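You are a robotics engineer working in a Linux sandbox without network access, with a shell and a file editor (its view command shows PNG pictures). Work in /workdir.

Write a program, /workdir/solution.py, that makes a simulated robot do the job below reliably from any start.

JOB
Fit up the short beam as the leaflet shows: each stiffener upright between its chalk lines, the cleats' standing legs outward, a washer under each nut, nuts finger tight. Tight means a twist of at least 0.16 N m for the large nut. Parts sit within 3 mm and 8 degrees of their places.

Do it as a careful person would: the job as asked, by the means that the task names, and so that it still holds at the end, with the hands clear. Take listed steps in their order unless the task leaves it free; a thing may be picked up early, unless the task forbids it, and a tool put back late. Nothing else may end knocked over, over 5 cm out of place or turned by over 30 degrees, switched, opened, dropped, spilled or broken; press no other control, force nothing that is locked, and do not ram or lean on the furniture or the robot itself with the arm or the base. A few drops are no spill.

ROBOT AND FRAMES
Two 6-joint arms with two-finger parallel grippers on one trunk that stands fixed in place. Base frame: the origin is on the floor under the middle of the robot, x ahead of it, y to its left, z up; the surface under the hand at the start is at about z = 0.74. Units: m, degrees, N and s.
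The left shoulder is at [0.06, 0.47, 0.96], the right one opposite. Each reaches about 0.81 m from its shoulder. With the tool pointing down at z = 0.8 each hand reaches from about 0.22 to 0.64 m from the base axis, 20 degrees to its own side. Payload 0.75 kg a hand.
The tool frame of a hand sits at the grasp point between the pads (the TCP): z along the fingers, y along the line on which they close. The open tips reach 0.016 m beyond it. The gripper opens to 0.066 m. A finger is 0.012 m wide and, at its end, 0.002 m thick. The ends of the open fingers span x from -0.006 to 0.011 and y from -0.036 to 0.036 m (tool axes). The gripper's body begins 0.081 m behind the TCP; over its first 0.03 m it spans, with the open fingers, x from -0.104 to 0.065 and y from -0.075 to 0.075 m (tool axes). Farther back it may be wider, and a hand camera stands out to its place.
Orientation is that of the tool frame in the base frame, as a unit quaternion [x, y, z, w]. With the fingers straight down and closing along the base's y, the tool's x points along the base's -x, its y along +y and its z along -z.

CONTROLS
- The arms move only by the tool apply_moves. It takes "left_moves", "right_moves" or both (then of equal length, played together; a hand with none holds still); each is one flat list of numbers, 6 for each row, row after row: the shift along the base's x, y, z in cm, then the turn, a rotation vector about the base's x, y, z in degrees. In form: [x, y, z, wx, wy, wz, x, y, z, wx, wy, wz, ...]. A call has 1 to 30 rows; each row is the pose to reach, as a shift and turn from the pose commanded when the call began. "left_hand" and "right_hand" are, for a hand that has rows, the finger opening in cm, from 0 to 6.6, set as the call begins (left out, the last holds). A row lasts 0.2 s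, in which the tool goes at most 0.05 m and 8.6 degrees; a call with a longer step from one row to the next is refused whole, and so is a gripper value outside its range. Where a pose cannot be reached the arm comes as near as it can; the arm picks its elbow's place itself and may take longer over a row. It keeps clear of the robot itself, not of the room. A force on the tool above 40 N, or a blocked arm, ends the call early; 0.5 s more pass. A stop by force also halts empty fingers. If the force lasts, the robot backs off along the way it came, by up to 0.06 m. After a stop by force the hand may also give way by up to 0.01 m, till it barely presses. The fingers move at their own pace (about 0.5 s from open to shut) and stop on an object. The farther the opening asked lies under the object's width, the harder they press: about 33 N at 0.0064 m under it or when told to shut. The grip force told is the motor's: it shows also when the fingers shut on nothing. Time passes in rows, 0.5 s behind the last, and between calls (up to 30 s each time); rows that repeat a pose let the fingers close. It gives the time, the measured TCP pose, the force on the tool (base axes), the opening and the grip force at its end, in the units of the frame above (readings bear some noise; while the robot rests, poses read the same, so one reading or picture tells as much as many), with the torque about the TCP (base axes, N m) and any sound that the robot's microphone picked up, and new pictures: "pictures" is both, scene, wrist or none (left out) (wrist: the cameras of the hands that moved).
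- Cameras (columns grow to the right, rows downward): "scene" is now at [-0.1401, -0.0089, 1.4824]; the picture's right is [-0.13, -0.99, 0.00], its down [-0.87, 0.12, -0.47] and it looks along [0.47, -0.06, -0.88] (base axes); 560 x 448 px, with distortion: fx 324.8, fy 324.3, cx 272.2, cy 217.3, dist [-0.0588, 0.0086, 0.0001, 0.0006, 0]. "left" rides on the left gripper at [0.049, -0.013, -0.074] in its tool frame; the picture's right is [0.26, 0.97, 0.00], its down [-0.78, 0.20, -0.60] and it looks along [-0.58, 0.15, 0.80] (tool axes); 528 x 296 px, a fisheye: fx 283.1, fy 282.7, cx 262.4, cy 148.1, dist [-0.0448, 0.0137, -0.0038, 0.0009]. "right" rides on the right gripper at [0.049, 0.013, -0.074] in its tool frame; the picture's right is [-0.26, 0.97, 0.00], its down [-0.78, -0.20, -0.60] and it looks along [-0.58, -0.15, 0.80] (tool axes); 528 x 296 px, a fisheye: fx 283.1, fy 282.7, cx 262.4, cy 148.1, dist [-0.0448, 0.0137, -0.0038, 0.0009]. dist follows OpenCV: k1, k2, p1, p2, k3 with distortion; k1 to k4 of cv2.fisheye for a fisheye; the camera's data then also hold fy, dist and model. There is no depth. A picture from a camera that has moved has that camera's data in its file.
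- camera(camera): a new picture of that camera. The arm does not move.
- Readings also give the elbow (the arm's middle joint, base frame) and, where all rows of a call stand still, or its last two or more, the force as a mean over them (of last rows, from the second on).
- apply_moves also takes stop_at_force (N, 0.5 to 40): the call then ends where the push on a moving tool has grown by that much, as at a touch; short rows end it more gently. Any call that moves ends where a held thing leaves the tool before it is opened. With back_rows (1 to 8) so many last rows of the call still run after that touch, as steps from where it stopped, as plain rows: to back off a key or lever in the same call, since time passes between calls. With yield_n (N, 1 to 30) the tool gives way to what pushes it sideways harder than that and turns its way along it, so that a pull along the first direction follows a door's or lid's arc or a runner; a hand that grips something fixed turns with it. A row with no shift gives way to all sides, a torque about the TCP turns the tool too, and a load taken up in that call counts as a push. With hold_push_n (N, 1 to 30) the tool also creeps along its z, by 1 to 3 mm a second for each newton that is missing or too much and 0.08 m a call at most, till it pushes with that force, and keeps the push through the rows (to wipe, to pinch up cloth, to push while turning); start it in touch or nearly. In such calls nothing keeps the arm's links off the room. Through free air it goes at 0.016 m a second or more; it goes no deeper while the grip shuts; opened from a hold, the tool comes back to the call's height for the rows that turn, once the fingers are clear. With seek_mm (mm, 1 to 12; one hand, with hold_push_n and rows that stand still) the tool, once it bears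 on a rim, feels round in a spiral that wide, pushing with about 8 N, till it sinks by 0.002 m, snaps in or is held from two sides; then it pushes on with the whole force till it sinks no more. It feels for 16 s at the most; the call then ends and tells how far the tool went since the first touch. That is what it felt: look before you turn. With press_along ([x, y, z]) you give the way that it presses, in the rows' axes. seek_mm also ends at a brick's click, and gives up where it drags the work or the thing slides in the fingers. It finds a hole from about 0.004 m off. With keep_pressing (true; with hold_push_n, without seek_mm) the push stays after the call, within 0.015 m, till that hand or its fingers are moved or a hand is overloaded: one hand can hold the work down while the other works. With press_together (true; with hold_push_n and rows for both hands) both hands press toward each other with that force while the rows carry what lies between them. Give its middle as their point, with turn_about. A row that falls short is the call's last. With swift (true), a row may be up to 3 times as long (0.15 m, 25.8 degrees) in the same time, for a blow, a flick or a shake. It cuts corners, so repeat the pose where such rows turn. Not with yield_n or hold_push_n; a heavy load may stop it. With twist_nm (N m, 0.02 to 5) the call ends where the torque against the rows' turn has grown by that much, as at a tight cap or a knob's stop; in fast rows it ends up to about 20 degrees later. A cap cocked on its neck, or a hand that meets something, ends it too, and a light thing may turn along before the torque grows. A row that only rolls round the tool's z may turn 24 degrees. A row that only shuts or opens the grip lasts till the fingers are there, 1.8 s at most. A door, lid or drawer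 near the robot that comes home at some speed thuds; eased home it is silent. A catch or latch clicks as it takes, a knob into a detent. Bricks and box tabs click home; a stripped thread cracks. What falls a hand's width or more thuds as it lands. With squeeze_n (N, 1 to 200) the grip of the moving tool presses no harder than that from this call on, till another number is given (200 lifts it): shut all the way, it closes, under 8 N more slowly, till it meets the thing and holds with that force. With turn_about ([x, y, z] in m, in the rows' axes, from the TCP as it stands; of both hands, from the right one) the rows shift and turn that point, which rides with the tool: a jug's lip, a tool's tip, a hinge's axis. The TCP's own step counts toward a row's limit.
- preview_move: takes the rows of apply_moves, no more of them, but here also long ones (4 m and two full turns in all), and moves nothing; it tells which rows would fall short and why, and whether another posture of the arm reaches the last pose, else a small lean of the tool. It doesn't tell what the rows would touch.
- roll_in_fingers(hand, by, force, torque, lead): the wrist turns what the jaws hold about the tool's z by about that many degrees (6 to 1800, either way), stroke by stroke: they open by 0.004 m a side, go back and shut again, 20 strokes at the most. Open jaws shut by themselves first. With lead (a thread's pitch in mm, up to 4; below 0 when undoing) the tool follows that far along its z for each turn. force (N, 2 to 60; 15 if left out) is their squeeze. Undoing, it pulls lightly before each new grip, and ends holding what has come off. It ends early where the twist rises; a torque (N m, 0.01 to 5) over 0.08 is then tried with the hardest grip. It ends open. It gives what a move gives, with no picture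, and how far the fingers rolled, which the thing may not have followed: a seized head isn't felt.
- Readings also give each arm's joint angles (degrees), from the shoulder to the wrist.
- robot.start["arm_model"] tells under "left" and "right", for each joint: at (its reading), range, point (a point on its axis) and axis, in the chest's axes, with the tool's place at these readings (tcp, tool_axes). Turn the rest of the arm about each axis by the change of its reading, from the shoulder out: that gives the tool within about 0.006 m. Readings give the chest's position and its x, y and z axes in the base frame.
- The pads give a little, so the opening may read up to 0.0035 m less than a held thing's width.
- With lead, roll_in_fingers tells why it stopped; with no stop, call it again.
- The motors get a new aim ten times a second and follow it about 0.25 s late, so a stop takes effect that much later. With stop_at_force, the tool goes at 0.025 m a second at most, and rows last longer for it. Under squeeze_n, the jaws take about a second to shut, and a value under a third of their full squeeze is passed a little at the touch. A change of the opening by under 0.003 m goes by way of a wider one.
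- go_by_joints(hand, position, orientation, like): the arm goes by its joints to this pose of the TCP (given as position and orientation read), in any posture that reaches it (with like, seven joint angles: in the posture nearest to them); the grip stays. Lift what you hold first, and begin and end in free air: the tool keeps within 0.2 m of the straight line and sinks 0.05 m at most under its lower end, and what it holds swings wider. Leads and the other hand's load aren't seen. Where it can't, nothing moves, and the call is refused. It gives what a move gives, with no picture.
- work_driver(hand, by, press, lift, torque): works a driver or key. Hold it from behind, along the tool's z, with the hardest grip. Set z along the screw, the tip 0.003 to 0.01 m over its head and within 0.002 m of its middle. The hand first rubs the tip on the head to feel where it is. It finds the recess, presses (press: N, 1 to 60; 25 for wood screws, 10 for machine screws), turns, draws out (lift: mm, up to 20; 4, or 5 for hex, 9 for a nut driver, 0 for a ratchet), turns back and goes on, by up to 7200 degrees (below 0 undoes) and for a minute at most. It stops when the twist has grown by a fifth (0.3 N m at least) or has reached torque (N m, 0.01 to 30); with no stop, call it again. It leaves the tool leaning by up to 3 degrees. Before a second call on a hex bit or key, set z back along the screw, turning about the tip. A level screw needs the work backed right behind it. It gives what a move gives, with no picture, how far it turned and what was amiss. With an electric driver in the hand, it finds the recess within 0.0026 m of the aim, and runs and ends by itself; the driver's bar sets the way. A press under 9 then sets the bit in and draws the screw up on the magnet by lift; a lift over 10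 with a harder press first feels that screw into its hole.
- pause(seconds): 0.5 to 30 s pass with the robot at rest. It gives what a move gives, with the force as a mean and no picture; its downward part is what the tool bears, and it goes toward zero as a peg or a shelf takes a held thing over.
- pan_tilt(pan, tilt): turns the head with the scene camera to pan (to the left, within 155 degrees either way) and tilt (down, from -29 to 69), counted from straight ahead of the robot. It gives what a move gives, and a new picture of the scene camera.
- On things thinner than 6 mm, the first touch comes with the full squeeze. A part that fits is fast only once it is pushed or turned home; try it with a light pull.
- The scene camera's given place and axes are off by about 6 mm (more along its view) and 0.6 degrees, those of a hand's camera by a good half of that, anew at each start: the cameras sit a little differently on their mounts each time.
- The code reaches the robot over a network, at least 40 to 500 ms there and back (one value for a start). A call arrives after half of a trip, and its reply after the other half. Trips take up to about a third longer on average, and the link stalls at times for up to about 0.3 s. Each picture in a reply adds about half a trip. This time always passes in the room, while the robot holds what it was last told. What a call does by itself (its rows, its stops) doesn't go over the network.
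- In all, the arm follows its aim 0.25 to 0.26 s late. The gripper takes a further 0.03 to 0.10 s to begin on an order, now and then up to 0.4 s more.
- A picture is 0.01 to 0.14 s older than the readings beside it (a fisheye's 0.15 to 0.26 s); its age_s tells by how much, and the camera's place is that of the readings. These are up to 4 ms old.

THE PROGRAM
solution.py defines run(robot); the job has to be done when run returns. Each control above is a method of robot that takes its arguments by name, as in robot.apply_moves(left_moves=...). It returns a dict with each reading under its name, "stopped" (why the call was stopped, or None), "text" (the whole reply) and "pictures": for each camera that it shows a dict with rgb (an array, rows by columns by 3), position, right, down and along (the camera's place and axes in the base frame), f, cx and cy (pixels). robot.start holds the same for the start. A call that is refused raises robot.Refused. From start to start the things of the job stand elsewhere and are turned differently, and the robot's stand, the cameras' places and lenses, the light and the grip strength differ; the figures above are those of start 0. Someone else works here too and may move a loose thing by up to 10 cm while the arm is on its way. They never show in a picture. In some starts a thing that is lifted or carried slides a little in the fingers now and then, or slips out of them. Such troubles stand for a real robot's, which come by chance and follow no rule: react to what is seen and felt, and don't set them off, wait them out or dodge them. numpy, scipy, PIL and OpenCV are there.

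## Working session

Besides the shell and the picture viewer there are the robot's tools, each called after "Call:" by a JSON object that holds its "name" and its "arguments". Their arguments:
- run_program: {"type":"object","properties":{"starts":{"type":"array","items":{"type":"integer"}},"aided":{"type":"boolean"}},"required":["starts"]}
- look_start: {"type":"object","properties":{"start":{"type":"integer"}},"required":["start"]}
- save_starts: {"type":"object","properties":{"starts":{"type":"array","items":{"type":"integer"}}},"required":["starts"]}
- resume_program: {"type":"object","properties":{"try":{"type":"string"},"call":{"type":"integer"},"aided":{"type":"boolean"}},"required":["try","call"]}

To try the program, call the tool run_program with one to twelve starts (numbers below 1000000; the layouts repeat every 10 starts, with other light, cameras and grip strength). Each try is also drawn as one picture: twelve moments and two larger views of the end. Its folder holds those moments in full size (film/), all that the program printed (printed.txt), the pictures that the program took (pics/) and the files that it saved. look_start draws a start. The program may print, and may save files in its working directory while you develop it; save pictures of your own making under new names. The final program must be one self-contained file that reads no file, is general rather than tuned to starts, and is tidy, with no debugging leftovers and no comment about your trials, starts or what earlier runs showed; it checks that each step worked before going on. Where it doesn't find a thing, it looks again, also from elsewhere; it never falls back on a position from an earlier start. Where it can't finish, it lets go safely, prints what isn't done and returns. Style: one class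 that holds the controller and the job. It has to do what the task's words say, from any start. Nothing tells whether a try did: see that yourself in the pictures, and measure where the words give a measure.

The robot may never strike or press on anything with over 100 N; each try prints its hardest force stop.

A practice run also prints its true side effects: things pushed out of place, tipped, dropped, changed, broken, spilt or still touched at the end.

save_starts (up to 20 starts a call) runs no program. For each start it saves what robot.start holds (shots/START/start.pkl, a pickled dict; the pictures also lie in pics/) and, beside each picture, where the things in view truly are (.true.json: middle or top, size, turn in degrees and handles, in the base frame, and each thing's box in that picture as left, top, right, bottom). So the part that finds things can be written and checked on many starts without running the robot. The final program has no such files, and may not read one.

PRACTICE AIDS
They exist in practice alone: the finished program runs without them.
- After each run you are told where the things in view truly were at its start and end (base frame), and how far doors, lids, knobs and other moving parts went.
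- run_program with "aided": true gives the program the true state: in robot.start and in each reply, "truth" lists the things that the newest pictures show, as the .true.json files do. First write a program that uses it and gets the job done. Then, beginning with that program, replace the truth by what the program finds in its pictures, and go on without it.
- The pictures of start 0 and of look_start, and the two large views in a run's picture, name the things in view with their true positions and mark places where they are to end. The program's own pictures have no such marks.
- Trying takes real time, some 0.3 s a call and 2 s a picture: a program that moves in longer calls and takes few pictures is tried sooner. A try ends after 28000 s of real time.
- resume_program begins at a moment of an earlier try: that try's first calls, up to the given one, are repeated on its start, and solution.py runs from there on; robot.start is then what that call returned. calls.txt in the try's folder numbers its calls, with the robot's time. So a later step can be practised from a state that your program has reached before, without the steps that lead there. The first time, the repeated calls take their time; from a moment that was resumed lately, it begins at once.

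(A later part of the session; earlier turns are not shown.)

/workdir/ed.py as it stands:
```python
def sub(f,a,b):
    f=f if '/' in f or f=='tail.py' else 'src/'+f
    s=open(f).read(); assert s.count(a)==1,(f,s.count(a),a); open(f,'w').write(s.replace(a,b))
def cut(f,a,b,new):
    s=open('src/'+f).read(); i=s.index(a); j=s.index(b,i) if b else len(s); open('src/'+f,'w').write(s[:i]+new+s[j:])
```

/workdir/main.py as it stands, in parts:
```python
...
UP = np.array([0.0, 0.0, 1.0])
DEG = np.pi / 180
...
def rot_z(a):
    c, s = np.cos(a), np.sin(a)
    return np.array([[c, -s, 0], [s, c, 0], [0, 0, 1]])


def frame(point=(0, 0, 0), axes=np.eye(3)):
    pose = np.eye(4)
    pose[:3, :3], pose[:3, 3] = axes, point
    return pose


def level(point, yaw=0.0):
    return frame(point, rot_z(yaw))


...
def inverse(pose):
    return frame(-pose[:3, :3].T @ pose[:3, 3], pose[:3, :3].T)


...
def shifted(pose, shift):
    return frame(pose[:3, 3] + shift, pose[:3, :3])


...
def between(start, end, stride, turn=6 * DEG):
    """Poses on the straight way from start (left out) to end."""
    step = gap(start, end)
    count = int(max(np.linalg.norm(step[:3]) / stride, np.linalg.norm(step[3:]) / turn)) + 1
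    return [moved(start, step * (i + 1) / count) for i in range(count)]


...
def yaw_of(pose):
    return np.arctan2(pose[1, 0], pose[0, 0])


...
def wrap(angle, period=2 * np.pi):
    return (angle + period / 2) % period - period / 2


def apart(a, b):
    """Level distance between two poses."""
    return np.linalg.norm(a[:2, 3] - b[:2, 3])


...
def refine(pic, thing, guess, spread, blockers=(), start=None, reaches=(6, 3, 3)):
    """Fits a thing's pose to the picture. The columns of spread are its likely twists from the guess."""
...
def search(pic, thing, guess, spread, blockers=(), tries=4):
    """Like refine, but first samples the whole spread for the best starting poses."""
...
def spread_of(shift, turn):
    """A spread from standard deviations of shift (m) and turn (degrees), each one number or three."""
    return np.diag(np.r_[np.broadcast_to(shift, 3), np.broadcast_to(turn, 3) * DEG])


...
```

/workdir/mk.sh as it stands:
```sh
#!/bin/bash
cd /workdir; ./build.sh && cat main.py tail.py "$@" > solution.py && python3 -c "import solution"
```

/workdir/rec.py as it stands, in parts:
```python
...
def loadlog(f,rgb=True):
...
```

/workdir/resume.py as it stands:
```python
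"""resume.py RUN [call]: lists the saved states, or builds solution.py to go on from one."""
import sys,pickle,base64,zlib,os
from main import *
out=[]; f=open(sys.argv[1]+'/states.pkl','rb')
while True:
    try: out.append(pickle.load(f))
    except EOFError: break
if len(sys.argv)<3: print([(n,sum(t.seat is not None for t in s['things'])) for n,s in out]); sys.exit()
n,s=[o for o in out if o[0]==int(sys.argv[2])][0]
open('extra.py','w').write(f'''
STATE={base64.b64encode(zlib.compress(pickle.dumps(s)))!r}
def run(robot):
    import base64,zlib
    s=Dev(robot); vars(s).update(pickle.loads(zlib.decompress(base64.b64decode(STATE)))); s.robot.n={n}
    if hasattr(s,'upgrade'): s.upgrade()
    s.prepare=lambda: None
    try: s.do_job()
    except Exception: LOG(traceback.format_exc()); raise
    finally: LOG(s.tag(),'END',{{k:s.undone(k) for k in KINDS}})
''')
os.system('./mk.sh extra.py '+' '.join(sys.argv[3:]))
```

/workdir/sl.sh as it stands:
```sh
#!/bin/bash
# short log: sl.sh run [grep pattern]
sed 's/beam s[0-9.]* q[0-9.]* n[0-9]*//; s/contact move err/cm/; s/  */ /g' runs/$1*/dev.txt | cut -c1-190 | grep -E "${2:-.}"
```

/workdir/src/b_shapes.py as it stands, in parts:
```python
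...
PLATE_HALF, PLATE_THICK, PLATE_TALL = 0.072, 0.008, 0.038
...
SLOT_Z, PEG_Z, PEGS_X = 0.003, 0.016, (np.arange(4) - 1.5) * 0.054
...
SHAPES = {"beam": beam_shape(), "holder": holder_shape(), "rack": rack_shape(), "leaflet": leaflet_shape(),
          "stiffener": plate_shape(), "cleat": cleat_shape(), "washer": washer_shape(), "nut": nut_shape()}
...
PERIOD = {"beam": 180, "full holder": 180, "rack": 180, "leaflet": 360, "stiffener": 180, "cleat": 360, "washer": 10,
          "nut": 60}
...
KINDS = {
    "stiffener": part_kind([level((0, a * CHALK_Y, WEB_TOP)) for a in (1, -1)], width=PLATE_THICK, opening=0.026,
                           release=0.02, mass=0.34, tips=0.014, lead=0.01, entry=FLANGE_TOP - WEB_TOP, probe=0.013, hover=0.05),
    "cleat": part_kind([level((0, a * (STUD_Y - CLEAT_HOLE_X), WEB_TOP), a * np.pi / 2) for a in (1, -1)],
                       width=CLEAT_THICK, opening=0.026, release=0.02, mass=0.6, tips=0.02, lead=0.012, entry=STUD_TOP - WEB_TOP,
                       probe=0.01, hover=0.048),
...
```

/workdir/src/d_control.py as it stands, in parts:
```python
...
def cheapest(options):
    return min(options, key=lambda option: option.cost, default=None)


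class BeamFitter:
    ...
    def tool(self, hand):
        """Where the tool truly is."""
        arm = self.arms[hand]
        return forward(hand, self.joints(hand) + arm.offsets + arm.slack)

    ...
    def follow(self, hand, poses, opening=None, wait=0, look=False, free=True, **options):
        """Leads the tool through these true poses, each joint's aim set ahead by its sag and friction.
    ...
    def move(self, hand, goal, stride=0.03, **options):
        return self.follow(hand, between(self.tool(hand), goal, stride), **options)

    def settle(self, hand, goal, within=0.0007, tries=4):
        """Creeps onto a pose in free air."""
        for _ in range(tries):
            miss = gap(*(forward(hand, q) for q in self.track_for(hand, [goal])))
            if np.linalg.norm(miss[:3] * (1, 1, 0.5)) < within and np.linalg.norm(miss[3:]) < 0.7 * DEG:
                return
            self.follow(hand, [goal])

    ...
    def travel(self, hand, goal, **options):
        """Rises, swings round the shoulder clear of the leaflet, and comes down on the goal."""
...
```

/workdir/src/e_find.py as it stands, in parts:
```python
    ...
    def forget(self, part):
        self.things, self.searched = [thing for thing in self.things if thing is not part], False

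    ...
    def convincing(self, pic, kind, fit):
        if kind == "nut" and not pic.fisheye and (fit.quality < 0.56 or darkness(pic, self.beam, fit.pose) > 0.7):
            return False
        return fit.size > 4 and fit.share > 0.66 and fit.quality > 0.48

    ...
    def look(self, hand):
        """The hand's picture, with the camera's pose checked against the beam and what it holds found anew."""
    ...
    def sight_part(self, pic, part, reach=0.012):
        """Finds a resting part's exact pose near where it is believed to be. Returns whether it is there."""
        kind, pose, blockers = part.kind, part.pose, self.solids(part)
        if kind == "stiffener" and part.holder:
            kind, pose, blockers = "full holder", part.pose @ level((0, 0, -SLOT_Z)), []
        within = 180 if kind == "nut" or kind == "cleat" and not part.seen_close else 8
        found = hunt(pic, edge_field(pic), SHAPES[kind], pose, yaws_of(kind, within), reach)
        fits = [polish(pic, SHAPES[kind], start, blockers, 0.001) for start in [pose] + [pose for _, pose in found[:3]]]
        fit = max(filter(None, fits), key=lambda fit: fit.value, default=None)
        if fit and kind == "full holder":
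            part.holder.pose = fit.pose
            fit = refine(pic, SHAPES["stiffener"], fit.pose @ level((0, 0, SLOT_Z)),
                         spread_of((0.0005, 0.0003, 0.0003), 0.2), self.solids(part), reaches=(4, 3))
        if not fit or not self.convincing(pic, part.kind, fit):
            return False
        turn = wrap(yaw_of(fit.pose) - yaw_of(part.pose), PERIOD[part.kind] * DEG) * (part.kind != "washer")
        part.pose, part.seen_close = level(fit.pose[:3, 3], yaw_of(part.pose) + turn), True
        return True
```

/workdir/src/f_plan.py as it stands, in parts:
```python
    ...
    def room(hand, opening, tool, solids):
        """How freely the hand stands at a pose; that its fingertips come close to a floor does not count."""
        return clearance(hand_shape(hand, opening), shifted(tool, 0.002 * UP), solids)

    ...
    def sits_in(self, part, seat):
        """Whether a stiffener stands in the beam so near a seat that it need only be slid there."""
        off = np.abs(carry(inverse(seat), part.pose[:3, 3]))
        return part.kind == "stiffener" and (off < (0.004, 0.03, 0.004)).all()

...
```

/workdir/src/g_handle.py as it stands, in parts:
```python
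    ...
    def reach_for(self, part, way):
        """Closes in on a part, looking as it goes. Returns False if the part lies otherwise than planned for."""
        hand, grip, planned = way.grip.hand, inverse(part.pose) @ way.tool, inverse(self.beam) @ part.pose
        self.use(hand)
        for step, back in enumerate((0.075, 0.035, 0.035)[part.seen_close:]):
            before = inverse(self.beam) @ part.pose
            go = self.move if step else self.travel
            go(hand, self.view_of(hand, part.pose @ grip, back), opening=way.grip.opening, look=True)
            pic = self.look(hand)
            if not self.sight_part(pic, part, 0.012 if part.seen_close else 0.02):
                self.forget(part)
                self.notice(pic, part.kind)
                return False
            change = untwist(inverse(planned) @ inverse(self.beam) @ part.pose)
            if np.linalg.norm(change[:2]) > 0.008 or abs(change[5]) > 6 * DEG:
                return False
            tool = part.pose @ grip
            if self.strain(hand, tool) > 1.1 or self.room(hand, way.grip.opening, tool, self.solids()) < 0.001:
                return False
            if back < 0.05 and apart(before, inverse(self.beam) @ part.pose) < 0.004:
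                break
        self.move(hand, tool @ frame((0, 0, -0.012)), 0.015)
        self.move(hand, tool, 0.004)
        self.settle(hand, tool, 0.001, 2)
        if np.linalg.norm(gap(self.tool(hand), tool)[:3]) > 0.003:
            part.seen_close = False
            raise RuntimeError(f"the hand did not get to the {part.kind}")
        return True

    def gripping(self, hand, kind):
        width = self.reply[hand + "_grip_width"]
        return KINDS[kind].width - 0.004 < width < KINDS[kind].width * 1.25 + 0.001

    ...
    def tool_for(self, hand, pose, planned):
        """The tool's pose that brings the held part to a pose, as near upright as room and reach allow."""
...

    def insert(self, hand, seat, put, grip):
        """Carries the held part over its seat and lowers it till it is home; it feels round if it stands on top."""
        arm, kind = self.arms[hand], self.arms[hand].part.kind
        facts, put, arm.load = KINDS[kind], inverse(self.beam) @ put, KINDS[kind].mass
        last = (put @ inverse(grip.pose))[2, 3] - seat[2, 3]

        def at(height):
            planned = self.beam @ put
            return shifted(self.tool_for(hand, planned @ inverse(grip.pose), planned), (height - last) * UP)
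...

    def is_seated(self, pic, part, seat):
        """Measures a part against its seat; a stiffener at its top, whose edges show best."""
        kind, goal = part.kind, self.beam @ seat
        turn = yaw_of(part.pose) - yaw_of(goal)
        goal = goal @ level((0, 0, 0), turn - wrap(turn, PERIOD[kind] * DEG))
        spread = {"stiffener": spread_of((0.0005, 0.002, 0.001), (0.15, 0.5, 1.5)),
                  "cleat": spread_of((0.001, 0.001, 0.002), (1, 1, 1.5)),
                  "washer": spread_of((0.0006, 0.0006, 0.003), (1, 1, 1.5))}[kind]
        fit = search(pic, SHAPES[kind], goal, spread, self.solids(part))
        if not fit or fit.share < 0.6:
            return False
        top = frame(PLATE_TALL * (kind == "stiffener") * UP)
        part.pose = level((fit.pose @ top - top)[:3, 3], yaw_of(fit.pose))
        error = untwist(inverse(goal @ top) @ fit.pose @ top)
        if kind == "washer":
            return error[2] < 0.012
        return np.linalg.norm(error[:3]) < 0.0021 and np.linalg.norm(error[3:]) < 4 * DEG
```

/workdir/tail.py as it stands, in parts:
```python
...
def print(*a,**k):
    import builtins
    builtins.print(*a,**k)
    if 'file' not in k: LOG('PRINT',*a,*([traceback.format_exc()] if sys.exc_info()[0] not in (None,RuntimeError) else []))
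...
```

View /workdir/v/a.png

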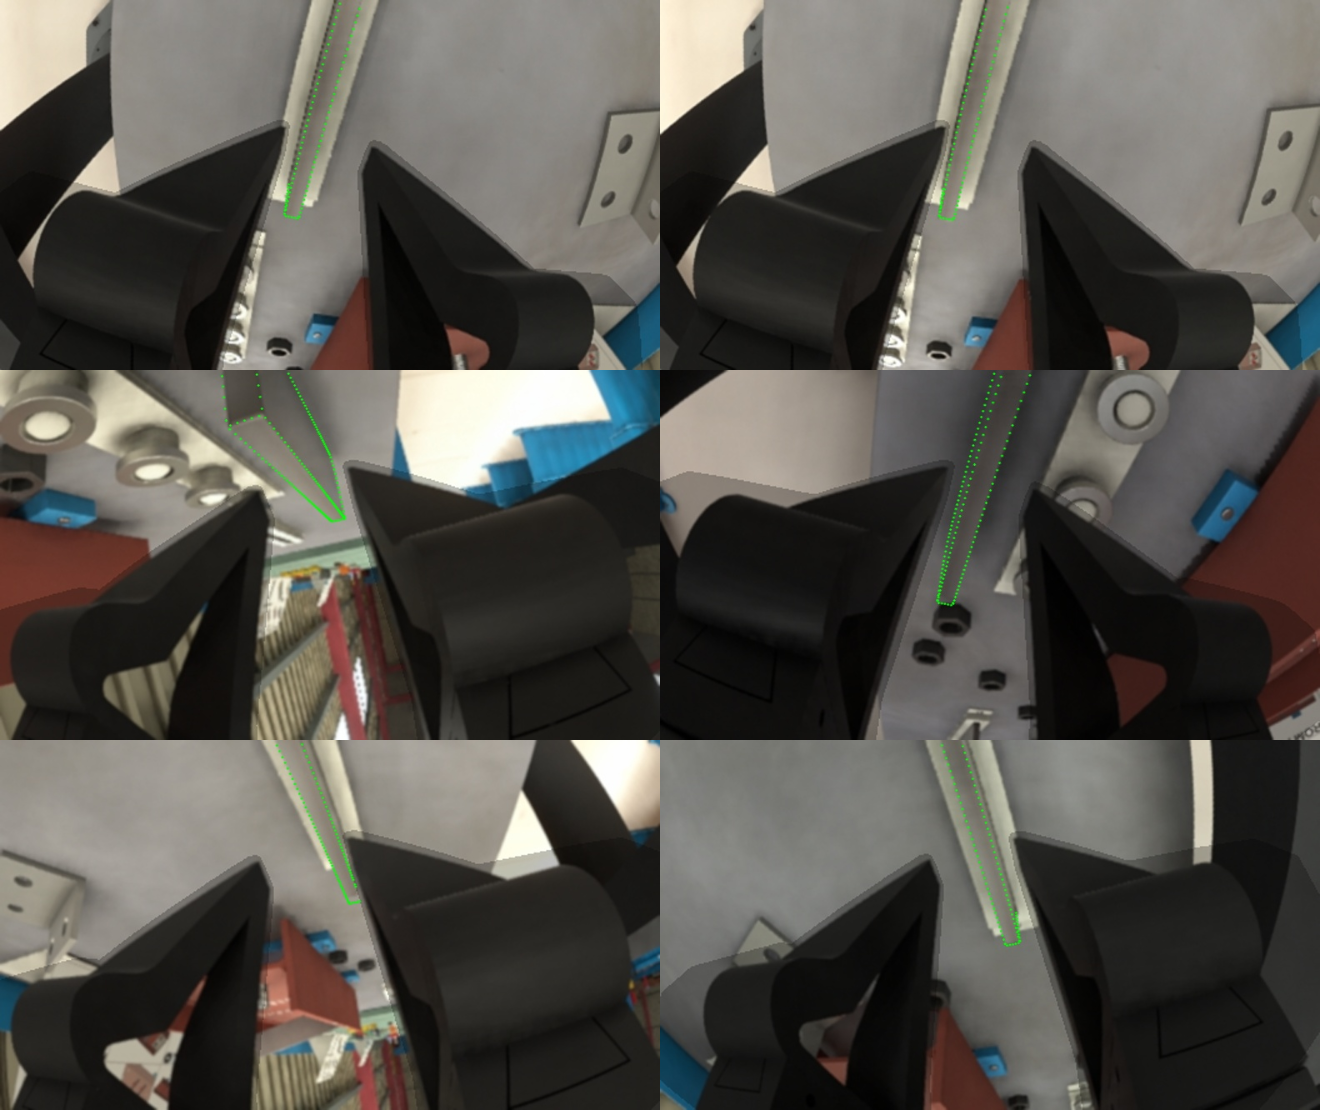

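```bash
cd /workdir; cat > e1.py <<'E'
from ed import *
cut('e_find.py','''        fit = max(filter(None, fits), key=lambda fit: fit.value, default=None)
        if fit and kind == "full holder":''','''        turn = wrap(yaw_of(fit.pose) - yaw_of(part.pose), PERIOD[part.kind]''','''        fit = max(filter(None, fits), key=lambda fit: fit.value, default=None)
        expected = fit and kind == "stiffener" and part.seen_close and apart(fit.pose, pose) < 0.006
        if not fit or not (self.convincing(pic, kind, fit) or expected and fit.share > 0.6):
            return False
        if kind == "full holder":
            part.holder.pose, fit.pose = fit.pose, fit.pose @ level((0, 0, SLOT_Z))
            fit = refine(pic, SHAPES["stiffener"], fit.pose, spread_of((0.0005, 0.0003, 0.0003), 0.2),
                         self.solids(part), reaches=(4, 3)) or fit
''')
sub('g_handle.py','''            part.seen_close = False
            raise RuntimeError(f"the fingers missed the {part.kind}")''','''            self.forget(part)
            raise RuntimeError(f"the fingers missed the {part.kind}")''')
cut('g_handle.py','    def insert(','    def is_seated','''    def askew(self, hand, tool):
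        """The turn about its middle that gives a held stiffener room between the flanges, and the hand most ease."""
        middle, solids = frame((tool @ self.arms[hand].hold)[:3, 3]), self.solids()
        ways = []
        for turn in np.array([18, -18, 14, -14, 10, -10]) * DEG:
            turned = middle @ level((0, 0, 0), turn) @ inverse(middle) @ tool
            strain = self.strain(hand, turned, KINDS["stiffener"].hover)
            if strain < 1 and self.room(hand, PLATE_THICK, turned, solids) > 0.002:
                ways.append(SimpleNamespace(turn=turn, cost=strain - 10 * abs(turn)))
        return cheapest(ways).turn if ways else 0.0

    def insert(self, hand, seat, put, grip):
        """Carries the held part over its seat and lowers it till it is home; it feels round if it stands on top.
        A stiffener goes down askew and is squared on the web."""
        arm, kind = self.arms[hand], self.arms[hand].part.kind
        facts, put, arm.load = KINDS[kind], inverse(self.beam) @ put, KINDS[kind].mass
        last = (put @ inverse(grip.pose))[2, 3] - seat[2, 3]
        inside, nudge, turn = max(facts.entry - facts.probe, last), np.zeros(3), 0.0

        def at(height):
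            goal = self.beam @ put @ inverse(grip.pose) @ level((0, 0, 0), turn)
            return shifted(self.tool_for(hand, goal, goal @ grip.pose), nudge + (height - last) * UP)

        def off_seat():
            if not self.gripping(hand, kind):
                raise RuntimeError(f"the {kind} slipped out")
            return (self.tool(hand) @ arm.hold - at(0) @ arm.hold)[:3, 3]

        def lower(height, stride):
            self.move(hand, at(height), stride, free=False)
            return off_seat()

        def is_in(off):
            return off[2] - inside + (np.linalg.norm(off[:2]) + 0.001) * (kind == "nut") < 0.004

        def enter():
            self.travel(hand, at(facts.hover + 0.008), look=True)
            self.look(hand)
            for x, y in ((0, 0), (0, 0), (1, 0), (-1, 0), (0, 1), (0, -1), (2, 0), (-2, 0)):
                nudge[:2] = 0.0022 * np.array([x + y, 0] if kind == "stiffener" else [x, y]) * (1 + (turn != 0))
                self.move(hand, at(facts.entry + 0.006), 0.012, look=True)
                self.look(hand)
                self.settle(hand, at(facts.entry + 0.004))
                if is_in(lower(inside - 0.004 * (kind == "nut"), 0.003)):
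                    return
                if kind == "cleat":
                    circle = [shifted(at(inside), 0.003 * rot_z(a)[:, 0]) for a in np.arange(13) * np.pi / 6]
                    self.follow(hand, circle + [at(inside)], free=False)
                    if is_in(off_seat()):
                        return
                self.move(hand, shifted(self.tool(hand), 0.008 * UP), 0.008, free=False)
            raise RuntimeError(f"the {kind} would not go in")

        height = off_seat()[2]
        if kind == "stiffener" and not (self.sits_in(arm.part, self.beam @ seat) and height < 0.002):
            turn = self.askew(hand, at(0))
        if not self.sits_in(arm.part, self.beam @ seat):
            enter()
        if turn:
            for height in (facts.entry / 2, 0.005, -0.003):
                lower(height, 0.004)
            turn, nudge[:] = 0.0, 0
            self.follow(hand, between(self.tool(hand), at(0.001), 0.002, 2 * DEG), free=False)
            nudge[0] = off_seat()[0]
        for _ in range(5 if last < inside - 0.001 else 0):
            lower(last + 0.005, 0.005)
            off = lower(last - 0.001, 0.002)
            if off[2] > last + 0.002:
                off = lower(last - 0.003, 0.002)
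            if kind != "stiffener" or abs(off[1]) < 0.0012:
                break

''')
sub('f_plan.py','(0.004, 0.03, 0.004)','(0.006, 0.03, 0.025)')
E
python3 e1.py; grep -n "def sight_part" -A18 src/e_find.py
```

```text
142:    def sight_part(self, pic, part, reach=0.012):
143-        """Finds a resting part's exact pose near where it is believed to be. Returns whether it is there."""
144-        kind, pose, blockers = part.kind, part.pose, self.solids(part)
145-        if kind == "stiffener" and part.holder:
146-            kind, pose, blockers = "full holder", part.pose @ level((0, 0, -SLOT_Z)), []
147-        within = 180 if kind == "nut" or kind == "cleat" and not part.seen_close else 8
148-        found = hunt(pic, edge_field(pic), SHAPES[kind], pose, yaws_of(kind, within), reach)
149-        fits = [polish(pic, SHAPES[kind], start, blockers, 0.001) for start in [pose] + [pose for _, pose in found[:3]]]
150-        fit = max(filter(None, fits), key=lambda fit: fit.value, default=None)
151-        expected = fit and kind == "stiffener" and part.seen_close and apart(fit.pose, pose) < 0.006
152-        if not fit or not (self.convincing(pic, kind, fit) or expected and fit.share > 0.6):
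153-            return False
154-        if kind == "full holder":
155-            part.holder.pose, fit.pose = fit.pose, fit.pose @ level((0, 0, SLOT_Z))
156-            fit = refine(pic, SHAPES["stiffener"], fit.pose, spread_of((0.0005, 0.0003, 0.0003), 0.2),
157-                         self.solids(part), reaches=(4, 3)) or fit
158-        turn = wrap(yaw_of(fit.pose) - yaw_of(part.pose), PERIOD[part.kind] * DEG) * (part.kind != "washer")
159-        part.pose, part.seen_close = level(fit.pose[:3, 3], yaw_of(part.pose) + turn), True
160-        return True
```

```bash
cd /workdir; cat > e1.py <<'E'
from ed import *
sub('g_handle.py','''        if turn:
            for height in (facts.entry / 2, 0.005, -0.003):
                lower(height, 0.004)
            turn, nudge[:] = 0.0, 0
            self.follow(hand, between(self.tool(hand), at(0.001), 0.002, 2 * DEG), free=False)
            nudge[0] = off_seat()[0]
        for _ in range(5 if last < inside - 0.001 else 0):
            lower(last + 0.005, 0.005)
            off = lower(last - 0.001, 0.002)
            if off[2] > last + 0.002:
                off = lower(last - 0.003, 0.002)
            if kind != "stiffener" or abs(off[1]) < 0.0012:
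                break
''','''        for _ in range(5 if last < inside - 0.001 else 0):
            lower(last + 0.004, 0.005)
            if turn:
                lower(-0.003, 0.002)
                turn, nudge[:] = 0.0, 0
                self.follow(hand, between(self.tool(hand), at(0.001), 0.002, 2 * DEG), free=False)
                nudge[0] = off_seat()[0]
            off = lower(last - 0.001, 0.002)
            if off[2] > last + 0.002:
                off = lower(last - 0.003, 0.002)
            if kind != "stiffener" or abs(off[1]) < 0.0012 and off[2] < 0.004:
                break
            if off[2] > 0.004:
                turn = self.askew(hand, at(0))
''')
sub('g_handle.py','''        height = off_seat()[2]
        if kind == "stiffener" and not (self.sits_in(arm.part, self.beam @ seat) and height < 0.002):
''','''        if kind == "stiffener" and not (self.sits_in(arm.part, self.beam @ seat) and off_seat()[2] < 0.002):
''')
E
python3 e1.py; python3 resume.py runs/016_start36 809
```

```text
(no output)
```

Call:
{"name": "resume_program", "arguments": {"try": "016_start36", "call": 809, "aided": true}}

```text
start 36: the program crashed; ended at 1583 s after 0 calls; force stops 1, the hardest at 40 N; side effects: none; picture: runs/017_start36/film.png
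truly, at the start (base frame, m): stiffener plate middle [0.45, 0.245, 0.762], turned -90.0 degrees; end cleat middle [0.667, 0.215, 0.765], turned -101.0 degrees; stiffener plate middle [0.45, -0.445, 0.762], turned -90.0 degrees; end cleat middle [0.601, -0.422, 0.765], turned -73.0 degrees; thick washer middle [0.42, 0.086, 0.758], turned -90.0 degrees; thick washer middle [0.42, 0.032, 0.758], turned -90.0 degrees; thick washer middle [0.42, -0.022, 0.758], turned -90.0 degrees; thick washer middle [0.42, -0.076, 0.758], turned -90.0 degrees; large nut middle [0.381, -0.146, 0.746], turned -72.0 degrees; large nut middle [0.37, -0.203, 0.746], turned 27.0 degrees; large nut middle [0.436, -0.243, 0.746], turned 1.0 degrees; large nut middle [0.504, -0.333, 0.746], turned 15.0 degrees
truly, at the end (base frame, m): stiffener plate middle [0.595, -0.056, 0.814], turned 180.0 degrees; end cleat middle [0.594, 0.064, 0.82], turned 90.0 degrees; stiffener plate middle [0.595, -0.146, 0.814], turned 180.0 degrees; end cleat middle [0.595, -0.263, 0.82], turned -90.0 degrees; thick washer middle [0.567, 0.051, 0.803], turned -80.0 degrees; thick washer middle [0.624, 0.05, 0.803], turned -74.0 degrees; thick washer middle [0.567, -0.249, 0.803], turned -146.0 degrees; thick washer middle [0.622, -0.25, 0.803], turned -146.0 degrees; large nut middle [0.623, 0.05, 0.814], turned -29.0 degrees; large nut middle [0.37, -0.203, 0.746], turned 27.0 degrees; large nut middle [0.436, -0.243, 0.746], turned 1.0 degrees; large nut middle [0.504, -0.333, 0.746], turned 15.0 degrees; beam leaflet middle [0.874, -0.081, 0.873], turned -97.0 degrees
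Traceback (most recent call last):
  File "solution.py", line 2086, in run
    try: s.do_job()
         ~~~~~~~~^^
  File "solution.py", line 1969, in do_job
    step()
    ~~~~^^
  File "solution.py", line 1955, in fit_up
    self.advance(kind) if kind else self.inspect()
    ~~~~~~~~~~~~^^^^^^
  File "solution.py", line 2031, in advance
    def advance(s,kind): s.state(); return super().advance(kind)
                         ~~~~~~~^^
  File "solution.py", line 2019, in state
    with open('states.pkl','ab') as f: pickle.dump((s.robot.n,{k:v for k,v in vars(s).items() if k not in('robot','reply','lastfit','faults','bf')}),f)
                                       ~~~~~~~~~~~^^^^^^^^^^^^^^^^^^^^^^^^^^^^^^^^^^^^^^^^^^^^^^^^^^^^^^^^^^^^^^^^^^^^^^^^^^^^^^^^^^^^^^^^^^^^^^^^^^^^^
AttributeError: Can't get local object 'run.<locals>.<lambda>'
```

```bash
cd /workdir; sed -i "s/'lastfit','faults','bf')/'lastfit','faults','bf','prepare')/" tail.py; python3 resume.py runs/016_start36 809
```

```text
(no output)
```

Call:
{"name": "resume_program", "arguments": {"try": "016_start36", "call": 809, "aided": true}}

```text
start 36: the program ran to its end; ended at 3523 s after 750 calls; force stops 0; side effects: none; picture: runs/018_start36/film.png
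truly, at the start (base frame, m): stiffener plate middle [0.45, 0.245, 0.762], turned -90.0 degrees; end cleat middle [0.667, 0.215, 0.765], turned -101.0 degrees; stiffener plate middle [0.45, -0.445, 0.762], turned -90.0 degrees; end cleat middle [0.601, -0.422, 0.765], turned -73.0 degrees; thick washer middle [0.42, 0.086, 0.758], turned -90.0 degrees; thick washer middle [0.42, 0.032, 0.758], turned -90.0 degrees; thick washer middle [0.42, -0.022, 0.758], turned -90.0 degrees; thick washer middle [0.42, -0.076, 0.758], turned -90.0 degrees; large nut middle [0.381, -0.146, 0.746], turned -72.0 degrees; large nut middle [0.37, -0.203, 0.746], turned 27.0 degrees; large nut middle [0.436, -0.243, 0.746], turned 1.0 degrees; large nut middle [0.504, -0.333, 0.746], turned 15.0 degrees
truly, at the end (base frame, m): stiffener plate middle [0.595, -0.056, 0.814], turned 180.0 degrees; end cleat middle [0.594, 0.064, 0.82], turned 90.0 degrees; stiffener plate middle [0.595, -0.145, 0.814], turned 180.0 degrees; end cleat middle [0.595, -0.263, 0.82], turned -90.0 degrees; large nut middle [0.623, 0.05, 0.812], turned -47.0 degrees; large nut middle [0.567, 0.05, 0.812], turned -43.0 degrees; large nut middle [0.569, -0.167, 0.802], turned 27.0 degrees; large nut middle [0.623, -0.25, 0.812], turned 40.0 degrees
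Trouble: the right arm's move ended early: stopped in row 30 (right hand): the held thing left the tool; the commanded pose is now the measured one
Trouble: no way was found to move a nut
Trouble: no way was found to move a nut
Not done: 1 x nut
```

```bash
cd /workdir; ./sl.sh 018_start36 | cut -c1-210 | awk '/ nut True/{n++; if(n>12 && n%3 && !/T /) next} {print}'
```

```text
809/1583s strokes left t40 [-15.5 -0.5 2.5 17.5] op0.032 3s
811/1591s nut True z2.5 d[-0.1 -0.1 0.5] -29 z0.808 y-24 t0 | 18>18:30 18>19:18 18>18:18 18>17:22 18>19:26
819/1611s nut True z2.1 d[-0.1 -0.1 0.1] -1 z0.807 y-106 t0 | 33>33:37w24 33>42:45w24
828/1632s nut True z1.6 d[0.1 0.1 0.1] -0 z0.806 y135 t0 | 33>42:37w24 33>38:33w24
835/1650s nut True z0.8 d[-0.2 -0. -0.2] -1 z0.806 y14 t0 | 33>39:35w24 33>59:34w24
841/1659s nut True z0.6 d[ 0.3 -0.1 -0. ] 2 z0.806 y-18 t0 | T 9>11:5w23
848/1669s nut True z0.4 d[ 0.1 0.1 -0.1] 0 z0.805 y-33 t0 | T 15>13:37w23
853/1679s nut True z0.3 d[-0.3 -0.2 0. ] 1 z0.805 y-44 t0 | T 13>10:48w23
860/1688s nut True z0.5 d[0. 0. 0.4] -28 z0.805 y-47 t0 | T 7>2:14w27
866/1697s nut True z0.4 d[0. 0. 0.1] -23 z0.805 y-47 t0 | T 10>0:-17w26
867/1699s PLAN nut [-225.5 -101.4 -12. ] y20 -> 1 seat right c1.8 t43 h110>59 0s
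869/1711s see True s0.96 q0.87 n56 [-224.1 -103.3 -12.3] y27 moved [ 1.4 -2. -0.3] beam nofit true [0.37, -0.203] z0.74 y27 t0
869/1711s PLAN nut [-224.1 -103.3 -12.3] y27 -> 1 seat right c1.8 t43 h118>59 0s
870/1716s see True s0.94 q0.87 n70 [-223.8 -103. -12.5] y27 moved [ 0.4 0.4 -0.2] beam nofit true [0.37, -0.203] z0.74 y27 t0
875/1722s grasp w 0.023 33.1 off [-0.8 -1.2 -0.5]
876/1728s held [4.9 0. 3.5] [-0.1 13.8 -0. ] at [-29.6 151. 91.9] y-31 lean14.1 true [0.566, 0.052] z0.841 y-30 t13
877/1730s held [0. 0.1 0. ] [ 0.1 0.1 -0. ] at [-29.5 149.6 70.5] y-31 lean1.0 true [0.565, 0.049] z0.823 y-30 t0
882/1737s cm [0.4 0.5 4.8] F [-6.4, -6.2, 4.8] [-27.8 150.4 66.1] y-31
885/1741s strokes left t33 [-13.4 -11.4 17.6 19.6] op0.032 3s
888/1759s nut True z12.3 d[0.1 0.1 0.6] -1 z0.817 y-67 t0 | 36>35:-6w23
904/1785s nut True z11.8 d[-0. 0.1 0.3] -1 z0.817 y-164 t0 | 33>34:6w23 33>34:5w26 33>33:10w23
914/1801s nut True z11.4 d[ 0. -0. 0.3] -1 z0.816 y137 t0 | 33>33:4w26 33>33:9w23
944/1850s nut True z10.4 d[ 0. -0.1 0.3] -1 z0.815 y-44 t0 | 33>32:15w26 33>32:13w23
968/1894s nut True z9.4 d[-0.1 -0. 0.4] -1 z0.814 y137 t0 | 33>33:7w26 33>33:26w23
987/1934s nut True z8.2 d[0.2 0.1 0.2] -0 z0.813 y-43 t0 | 33>32:12w26 33>34:9w23
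1005/1972s nut True z7.5 d[-0. 0. 0.4] 0 z0.812 y138 t0 | 33>33:15w26 33>34:13w23
1023/2010s nut True z6.3 d[0.1 0.1 0.3] -1 z0.811 y-43 t0 | 33>33:13w26 33>32:18w23
1041/2048s nut True z5.4 d[-0.1 0.1 0.5] -1 z0.81 y137 t0 | 33>33:14w26 33>32:18w23
1061/2089s nut True z4.1 d[-0. 0. 0.2] 24 z0.809 y-79 t0 | 33>33:13w23 33>33:12w26
1079/2127s nut True z3.1 d[-0. -0. 0.1] 22 z0.808 y99 t0 | 33>33:16w23 33>33:20w26
1099/2168s nut True z2.1 d[-0. 0.1 0.3] 25 z0.807 y-79 t0 | 33>33:15w23 33>33:10w26
1117/2206s nut True z1.0 d[0.1 0. 0. ] 22 z0.806 y99 t0 | 33>33:17w23 33>33:15w26
1130/2230s nut True z0.4 d[ 0.2 0.2 -0.3] -1 z0.806 y26 t0 | T 15>14:-16w23
1136/2239s nut True z0.5 d[-0. -0.1 0.1] -1 z0.806 y17 t0 | T 10>8:14w23
1141/2246s nut True z0.4 d[0. 0.2 0.1] 23 z0.806 y2 t0 | T 9>9:1w26
1147/2255s nut True z0.2 d[ 0. -0.1 0. ] -1 z0.805 y-26 t0 | T 15>15:11w23
1152/2263s nut True z0.2 d[-0.1 -0.1 0.1] -0 z0.805 y-41 t0 | T 15>15:8w23
1157/2271s nut True z0.2 d[0. 0. 0.1] -26 z0.805 y-42 t0 | T 7>1:14w26
1163/2279s nut True z0.2 d[0.1 0.1 0.2] -22 z0.805 y-42 t0 | T 7>0:10w26
1169/2290s nut True z0.2 d[-0.1 -0.2 0.1] -1 z0.805 y-43 t0 | T 4>0:29w23
1175/2298s nut True z0.2 d[-0. 0.3 0.2] -25 z0.805 y-43 t0 | T 9>0:12w26
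1181/2307s nut True z0.2 d[ 0.1 -0.1 0.2] -25 z0.805 y-43 t0 | T 9>0:8w27
1182/2310s PLAN nut [ -91.2 -232.9 -12. ] y-0 -> 2 seat right c0.2 t10 h30>80 0s
1184/2320s see True s0.92 q0.81 n57 [ -90.9 -233.7 -11.5] y16 moved [ 0.3 -0.8 0.5] true [0.504, -0.333] z0.74 y15 t0
1184/2320s PLAN nut [ -90.9 -233.7 -11.5] y16 -> 2 seat right c0.2 t10 h47>81 0s
1185/2325s see True s0.93 q0.84 n74 [ -90.8 -234. -11.5] y15 moved [ 0.1 -0.3 0.1] true [0.504, -0.333] z0.74 y15 t0
1190/2332s grasp w 0.023 32.9 off [ 0. 0.1 -0.4]
1191/2336s held [0.7 0.1 0.5] [-0.1 -0.3 0. ] at [ 28.7 -148.9 95.5] y-9 lean0.2 true [0.624, -0.249] z0.848 y50 t1
1192/2338s held [-0.1 -0.1 0.1] [ 0.1 -0.1 0. ] at [ 27.9 -151.4 76.2] y-10 lean0.3 true [0.623, -0.251] z0.828 y50 t1
1197/2346s cm [ 2.9 1.4 10.6] F [5.9, 2.7, 0.6] [ 31.3 -148.6 72. ] y-10
1198/2347s cm [ 2.7 -0.6 8.6] F [-1.4, -1.2, -1.5] [ 34.3 -149.3 88.5] y-10
1199/2349s held [-0.1 -0.1 0.1] [ 0.1 -0.1 0. ] at [ 29.7 -149.5 79.6] y-9 lean0.7 true [0.625, -0.249] z0.832 y50 t1
1204/2356s cm [0.1 0.1 3.5] F [7.8, 3.1, 2.1] [ 28.2 -150.1 64.9] y-10
1207/2363s strokes right t10 [-52.2 -52.2 22.8 22.8] op0.036 1s
1232/2413s nut True z9.9 d[-0. 0.1 -0.3] 0 z0.815 y38 t0 | 60>61:-0w23 60>59:1w23
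1254/2467s nut True z8.1 d[0. 0.2 0.2] 0 z0.813 y38 t0 | 60>61:1w23 60>60:-1w23
1279/2523s nut True z6.0 d[-0. -0.1 0. ] -0 z0.811 y37 t0 | 60>59:-11w23 60>60:-2w23
1301/2577s nut True z4.1 d[0.1 0.1 0.5] 1 z0.809 y38 t0 | 61>61:-1w23 60>59:5w23
1324/2630s nut True z2.0 d[0.1 0.4 0.1] 1 z0.807 y38 t0 | 61>61:-2w23 60>59:-4w23
1348/2675s nut True z0.4 d[ 0.1 -0.1 -0. ] -0 z0.806 y158 t0 | T 8>8:4w23 7>7:4w23 8>8:-2w23 8>8:0w23 8>8:2w23 8>8:-2w23 8>8:-2w23 5>4:-1w23
1361/2693s nut True z0.1 d[-0. 0. 0.] -0 z0.806 y98 t0 | T 8>7:-0w23 8>8:3w23 8>8:1w23 8>8:-3w23 8>8:1w23 8>8:11w23 6>6:5w23 6>6:7w23
1374/2712s nut True z-0.3 d[-0.1 0.1 0. ] 1 z0.805 y41 t0 | T 8>8:-1w23 8>8:4w23 8>8:-4w23 8>8:3w23 8>8:-2w23 8>7:7w23 7>6:12w23 5>4:31w23
 !1377 stopped in row 3 (right hand): the torque grew by the amount asked; the commanded pose is now the measured one
1381/2722s nut True z-0.2 d[-0. -0. 0.1] 1 z0.805 y40 t0 | T 8>1:-8!w23
1382/2724s PLAN nut [-158.5 -142.6 -12. ] y10 -> 3 seat right c0.1 t0 h40>176 0s
1383/2728s see True s0.92 q0.77 n56 [-159.6 -143.5 -11.3] y1 moved [-1.1 -0.8 0.7] true [0.436, -0.243] z0.74 y1 t0
1383/2728s PLAN nut [-159.6 -143.5 -11.3] y1 -> 3 seat right c0.1 t0 h31>176 0s
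1384/2732s see True s0.88 q0.77 n73 [-159.8 -143.7 -11.4] y1 moved [-0.2 -0.2 -0.1] beam nofit true [0.436, -0.243] z0.74 y1 t0
1387/2737s grasp w 0.0228 32.9 off [ 0.7 -0.1 -0.1]
 !1388 stopped in row 30 (right hand): the held thing left the tool; the commanded pose is now the measured one
PRINT Trouble: the right arm's move ended early: stopped in row 30 (right hand): the held thing left the tool; the commanded pose is now the measured one
1395/2754s survey le[874 -74] ra[419 10] ho[447 249] ho[ 452 -439]
1396/2760s notice nut 0
1397/2764s notice nut 0
1399/2776s notice nut 0
1400/2780s notice nut 0
1401/2785s notice nut 1
1401/2785s PLAN nut [-291.5 611.7 -11.4] y20 -> 3 drag left c3.3 t15 h110>110 1s
1402/2794s see False s0.23 q0.22 n58 [-291.5 611.7 -11.4] y20 moved [0. 0. 0.] beam nofit true [0.567, 0.05] z0.805 y-43 t0
1402/2794s notice nut 0
1404/2800s survey le[874 -74] ra[419 10] ho[447 249] ho[ 452 -439]
1405/2805s notice nut 0
1406/2809s notice nut 0
1408/2821s notice nut 0
1409/2825s notice nut 0
1410/2830s notice nut 0
1412/2838s notice nut 0
1413/2842s notice nut 0
1414/2846s notice nut 0
1416/2857s notice nut 0
1417/2861s notice nut 0
1418/2866s notice nut 0
1420/2874s notice nut 0
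1421/2878s notice nut 0
1422/2882s notice nut 0
1424/2892s notice nut 0
1425/2896s notice nut 0
1426/2899s notice nut 0
1428/2908s notice nut 0
1429/2911s notice nut 0
1430/2915s notice nut 0
1432/2925s notice nut 0
1433/2929s notice nut 0
1434/2933s notice nut 0
1436/2941s notice nut 1
1437/2946s see False nofit [ 189.9 -167.2 -12.5] y-21 moved [0. 0. 0.] true [0.623, -0.25] z0.805 y40 t0
PRINT Trouble: no way was found to move a nut
1439/2950s survey le[874 -74] ra[419 10] ho[447 249] ho[ 452 -439]
1440/2955s notice nut 0
1441/2960s notice nut 0
1443/2972s notice nut 1
1443/2972s PLAN nut [ -89.6 -598.4 -11.5] y-30 -> 3 seat right c0.1 t0 h0>176 0s
1445/2983s see False s0.00 q0.00 n57 [ -89.6 -598.4 -11.5] y-30 moved [0. 0. 0.] beam nofit true [0.623, -0.25] z0.805 y40 t0
1445/2983s notice nut 0
1447/2989s survey le[874 -74] ra[419 10] ho[447 249] ho[ 452 -439]
1448/2994s notice nut 0
1449/2998s notice nut 0
1451/3010s notice nut 0
1452/3014s notice nut 0
1453/3019s notice nut 1
1453/3019s PLAN nut [-295.8 620.3 -11.4] y20 -> 3 drag left c4.6 t15 h110>110 1s
1454/3027s see False s0.22 q0.22 n58 [-295.8 620.3 -11.4] y20 moved [0. 0. 0.] beam nofit true [0.567, 0.05] z0.805 y-43 t0
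1454/3027s notice nut 0
1456/3033s survey le[874 -74] ra[419 10] ho[447 249] ho[ 452 -439]
1457/3038s notice nut 0
1458/3042s notice nut 0
1460/3054s notice nut 0
1461/3058s notice nut 0
1462/3063s notice nut 1
1462/3063s PLAN nut [-296.3 624.2 -11.4] y20 -> 3 drag left c4.6 t15 h110>110 1s
1463/3071s see False s0.33 q0.29 n52 [-296.3 624.2 -11.4] y20 moved [0. 0. 0.] beam nofit true [0.567, 0.05] z0.805 y-43 t0
1463/3071s notice nut 0
1465/3077s survey le[874 -74] ra[419 10] ho[447 249] ho[ 452 -439]
1466/3082s notice nut 0
1467/3086s notice nut 0
1469/3098s notice nut 0
1470/3102s notice nut 0
1471/3107s notice nut 1
1471/3107s PLAN nut [-299.1 355.6 -11.3] y-30 -> 3 drag left c2.1 t15 h-120>-120 1s
1472/3114s see False s0.35 q0.19 n58 [-299.1 355.6 -11.3] y-30 moved [0. 0. 0.] beam nofit true [0.567, 0.05] z0.805 y-43 t0
1472/3114s notice nut 0
1474/3121s survey le[874 -74] ra[419 10] ho[447 249] ho[ 452 -439]
1475/3126s notice nut 0
1476/3131s notice nut 0
1478/3143s notice nut 1
1478/3143s PLAN nut [ -93.5 -598.4 -11.4] y-0 -> 3 seat right c0.1 t0 h-30>176 0s
1480/3154s see False s0.00 q0.00 n56 [ -93.5 -598.4 -11.4] y-0 moved [0. 0. 0.] beam nofit true [0.623, -0.25] z0.805 y40 t0
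1480/3154s notice nut 0
1482/3159s survey le[874 -74] ra[419 10] ho[447 249] ho[ 452 -439]
1483/3165s notice nut 0
1484/3169s notice nut 0
1486/3181s notice nut 0
1487/3185s notice nut 0
1488/3190s notice nut 1
1488/3190s PLAN nut [-296.3 622.9 -11.4] y20 -> 3 drag left c4.6 t15 h110>110 1s
1489/3198s see False s0.25 q0.23 n58 [-296.3 622.9 -11.4] y20 moved [0. 0. 0.] beam nofit true [0.567, 0.05] z0.805 y-43 t0
1489/3198s notice nut 0
1491/3204s survey le[874 -74] ra[419 10] ho[447 249] ho[ 452 -439]
1492/3209s notice nut 0
1493/3213s notice nut 0
1495/3225s notice nut 0
1496/3230s notice nut 0
1497/3234s notice nut 1
1497/3234s PLAN nut [-299.3 354.8 -11.3] y-30 -> 3 drag left c2.1 t15 h-119>-119 1s
1498/3242s see False s0.36 q0.19 n56 [-299.3 354.8 -11.3] y-30 moved [0. 0. 0.] beam nofit true [0.567, 0.05] z0.805 y-43 t0
1498/3242s notice nut 0
1500/3249s survey le[874 -74] ra[419 10] ho[447 249] ho[ 452 -439]
1501/3254s notice nut 0
1502/3259s notice nut 0
1504/3271s notice nut 0
1505/3275s notice nut 0
1506/3280s notice nut 0
1508/3287s notice nut 0
1509/3292s notice nut 0
1510/3295s notice nut 0
1512/3306s notice nut 0
1513/3310s notice nut 0
1514/3315s notice nut 0
1516/3324s notice nut 0
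1517/3327s notice nut 0
1518/3331s notice nut 0
1520/3340s notice nut 0
1521/3344s notice nut 0
1522/3348s notice nut 0
1524/3357s notice nut 0
1525/3360s notice nut 0
1526/3364s notice nut 0
1528/3375s notice nut 0
1529/3378s notice nut 0
1530/3382s notice nut 1
1531/3386s see False s0.32 q0.17 n10 [ 81.9 180.3 -12.4] y-30 moved [0. 0. 0.] true [0.623, 0.05] z0.805 y-47 t0
PRINT Trouble: no way was found to move a nut
1533/3392s survey le[874 -74] ra[420 10] ho[447 249] ho[ 452 -439]
1534/3397s notice nut 0
1535/3402s notice nut 0
1537/3414s notice nut 0
1538/3418s notice nut 0
1539/3423s notice nut 1
1539/3423s PLAN nut [-296.7 622.8 -11.3] y10 -> 3 drag left c3.6 t-15 h41>41 1s
1540/3428s see False s0.24 q0.17 n49 [-296.7 622.8 -11.3] y10 moved [0. 0. 0.] beam nofit true [0.567, 0.05] z0.805 y-43 t0
1540/3428s notice nut 0
1542/3433s survey le[874 -74] ra[420 10] ho[447 249] ho[ 452 -439]
1543/3438s notice nut 0
1544/3442s notice nut 0
1546/3454s notice nut 0
1547/3458s notice nut 0
1548/3464s notice nut 1
1548/3464s PLAN nut [-295.9 616.1 -11.3] y20 -> 3 drag left c4.6 t15 h110>110 1s
1549/3472s see False s0.23 q0.22 n58 [-295.9 616.1 -11.3] y20 moved [0. 0. 0.] beam nofit true [0.567, 0.05] z0.805 y-43 t0
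1549/3472s notice nut 0
1551/3478s survey le[874 -74] ra[420 10] ho[448 249] ho[ 452 -439]
1552/3483s notice nut 0
1553/3488s notice nut 0
1555/3500s notice nut 0
1556/3504s notice nut 0
1557/3509s notice nut 1
1557/3509s PLAN nut [-296.2 623.1 -11.3] y20 -> 3 drag left c4.6 t15 h110>110 1s
1558/3517s see False s0.22 q0.22 n58 [-296.2 623.1 -11.3] y20 moved [0. 0. 0.] beam nofit true [0.567, 0.05] z0.805 y-43 t0
1558/3517s notice nut 0
PRINT Not done: 1 x nut
1559/3523s END {'stiffener': 0, 'cleat': 0, 'washer': 0, 'nut': 1}
```

```bash
cd /workdir; ./sl.sh 016_start36 | sed -n '/PLAN cleat/,/PLAN washer/p' | head -24 | cut -c1-170; python3 - <<'E'
from main import *
from rec import loadlog
np.set_printoptions(precision=3,suppress=True,linewidth=220)
for run,off,rng,h in (('016_start36',0,range(73,78),'left'),('018_start36',809,range(1387,1390),'right')):
    L=loadlog('runs/'+run+'/log.pkl',False)
    for n in rng:
        name,kw,r=L[n-off]; print(n,name,len(kw.get(h+'_moves',[]))//6,r['time_s'],np.array(r[h+'_position']),r[h+'_grip_width'],r[h+'_finger_force'],r['stopped'],[l for l in r['text'].split('\n') if 'ound' in l])
E
grep -l "left the tool\|slipped" runs/*/dev.txt; grep -E "held \[" runs/*/dev.txt | python3 -c "
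import sys,re
for l in sys.stdin:
    m=re.search(r'held \[(.*?)\] \[(.*?)\]',l); a=[float(x) for x in m.group(1).split()]; b=[float(x) for x in m.group(2).split()]
    if max(map(abs,a))>3 or max(map(abs,b))>4: print(l[5:90])"
```

```text
67/175s PLAN cleat [ 76.6 316. -12. ] y-100 -> 0 drag left c4.8 t25 h-10>-10 0s
69/186s see True s0.94 q0.69 n167 [ 72. 315.8 -11.8] y-101 moved [-4.6 -0.1 0.2] true [0.667, 0.215] z0.74 y-101 t0
70/188s see True s0.86 q0.63 n207 [ 72.5 315.6 -12. ] y-101 moved [ 0.6 -0.2 -0.2] true [0.667, 0.215] z0.74 y-101 t0
73/192s grasp w 0.0056 32.9 off [-0.2 0.3 -0. ]
74/196s cm [ 1.5 -0.3 1. ] F [4.9, -3.1, -0.8] [-24.4 376.3 -12.1] y-101
77/201s PLAN cleat [-24.4 376.3 -12.1] y-101 -> 0 relay left c4.8 t33 h-11>-90 1s
78/206s see True s0.87 q0.62 n186 [-24.3 377.5 -12. ] y-102 moved [0.1 1.3 0.2] true [0.571, 0.277] z0.74 y-102 t0
79/208s see True s0.90 q0.63 n213 [-23.6 377.2 -11.6] y-102 moved [ 0.7 -0.4 0.4] beam nofit true [0.571, 0.277] z0.74 y-102 t0
82/212s grasp w 0.0059 33.9 off [ 1.3 -0.1 0.1]
 !83 stopped in row 28 (left hand): the held thing left the tool; the commanded pose is now the measured one
PRINT Trouble: the left arm's move ended early: stopped in row 28 (left hand): the held thing left the tool; the commanded pose is now the measured one
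89/228s survey le[872 -73] ra[418 10] wa[417 91] wa[417 37] wa[418 -17] wa[419 -71] ho[445 249] ho[ 451 -439] nu[ 436 -239] nu[ 368 -198] nu[ 381 -143] nu[ 504 -329] cl[ 
89/228s PLAN cleat [-91.4 551.7 -11.9] y170 -> 0 seat left c1.0 t30 h81>0 0s
90/238s see True s0.92 q0.80 n146 [-91.8 552.3 -11.8] y170 moved [-0.4 0.6 0.1] beam nofit true [0.504, 0.453] z0.74 y170 t0
91/240s see True s0.93 q0.67 n168 [-91.7 552.3 -11.4] y170 moved [0.1 0. 0.4] beam nofit true [0.504, 0.453] z0.74 y170 t0
95/246s grasp w 0.0059 32.9 off [ 0.2 0.3 -0.2]
96/252s held [ 0.9 -0.1 -0.3] [0.3 0.2 0. ] at [ -0.8 161.6 99.9] y90 lean0.4 true [0.594, 0.063] z0.851 y90 t0
97/254s held [-0. 0. 0.1] [-0. -0.1 0. ] at [ -1.2 163.6 70. ] y90 lean0.2 true [0.593, 0.065] z0.822 y90 t1
102/261s cm [ 0.1 -0.2 0.5] F [1.7, -0.5, -3.9] [ 0.1 162.4 58.9] y90
103/262s cm [ 0.2 -0.2 1. ] F [1.5, -1.4, -3.9] [ 0.1 162.3 49.5] y90
104/264s cm [ 0.2 -0.4 1.3] F [0.6, -0.9, -3.3] [ 0.2 162.1 43.8] y90
107/268s seated True [ -0.9 163.2 43.3] y90 lean0.0 true [0.594, 0.063] z0.795 y90 t0
107/268s PLAN cleat [ 4.7 -323.6 -12. ] y-71 -> 1 seat right c2.2 t33 h20>0 0s
109/277s see True s0.88 q0.58 n159 [ 6.7 -322.6 -12.2] y-72 moved [ 2. 1. -0.2] true [0.601, -0.422] z0.74 y-73 t0
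73 apply_moves 1 192.5 [0.657 0.18  0.779] 0.0056 32.9 None []
74 apply_moves 16 196.4 [0.56  0.241 0.779] 0.0056 33.1 None []
75 apply_moves 1 197.3 [0.559 0.241 0.779] 0.0056 32.8 None []
76 apply_moves 1 198.5 [0.559 0.24  0.779] 0.0315 0.1 None []
77 apply_moves 7 200.6 [0.543 0.243 0.815] 0.0315 0.0 None []
1387 apply_moves 1 2736.6 [ 0.436 -0.242  0.759] 0.0228 32.9 None []
1388 apply_moves 30 2743.4 [ 0.564 -0.249  0.879] 0.0 25.0 stopped in row 30 (right hand): the held thing left the tool; the commanded pose is now the measured one []
1389 apply_moves 1 2744.4 [ 0.564 -0.249  0.879] 0.0 25.1 None []
runs/011_start33/dev.txt
runs/013_start30/dev.txt
runs/014_start30/dev.txt
runs/016_start36/dev.txt
runs/018_start36/dev.txt
009_start33/dev.txt:56/179s  held [ 1. -0.  5.] [0.1 0.2 0. ]  beam s0.94 q0.82 n194 
010_start33/dev.txt:239/618s  held [0.7 0.3 2.6] [-0.3  4.4  0. ]  beam s0.99 q0.88 n
016_start36/dev.txt:35/116s  held [ 2.9 -0.   3.2] [-0.  -0.1 -0. ]  beam s0.99 q0.94
018_start36/dev.txt:876/1728s  held [4.9 0.  3.5] [-0.1 13.8 -0. ]  beam s0.98 q0.85 
```

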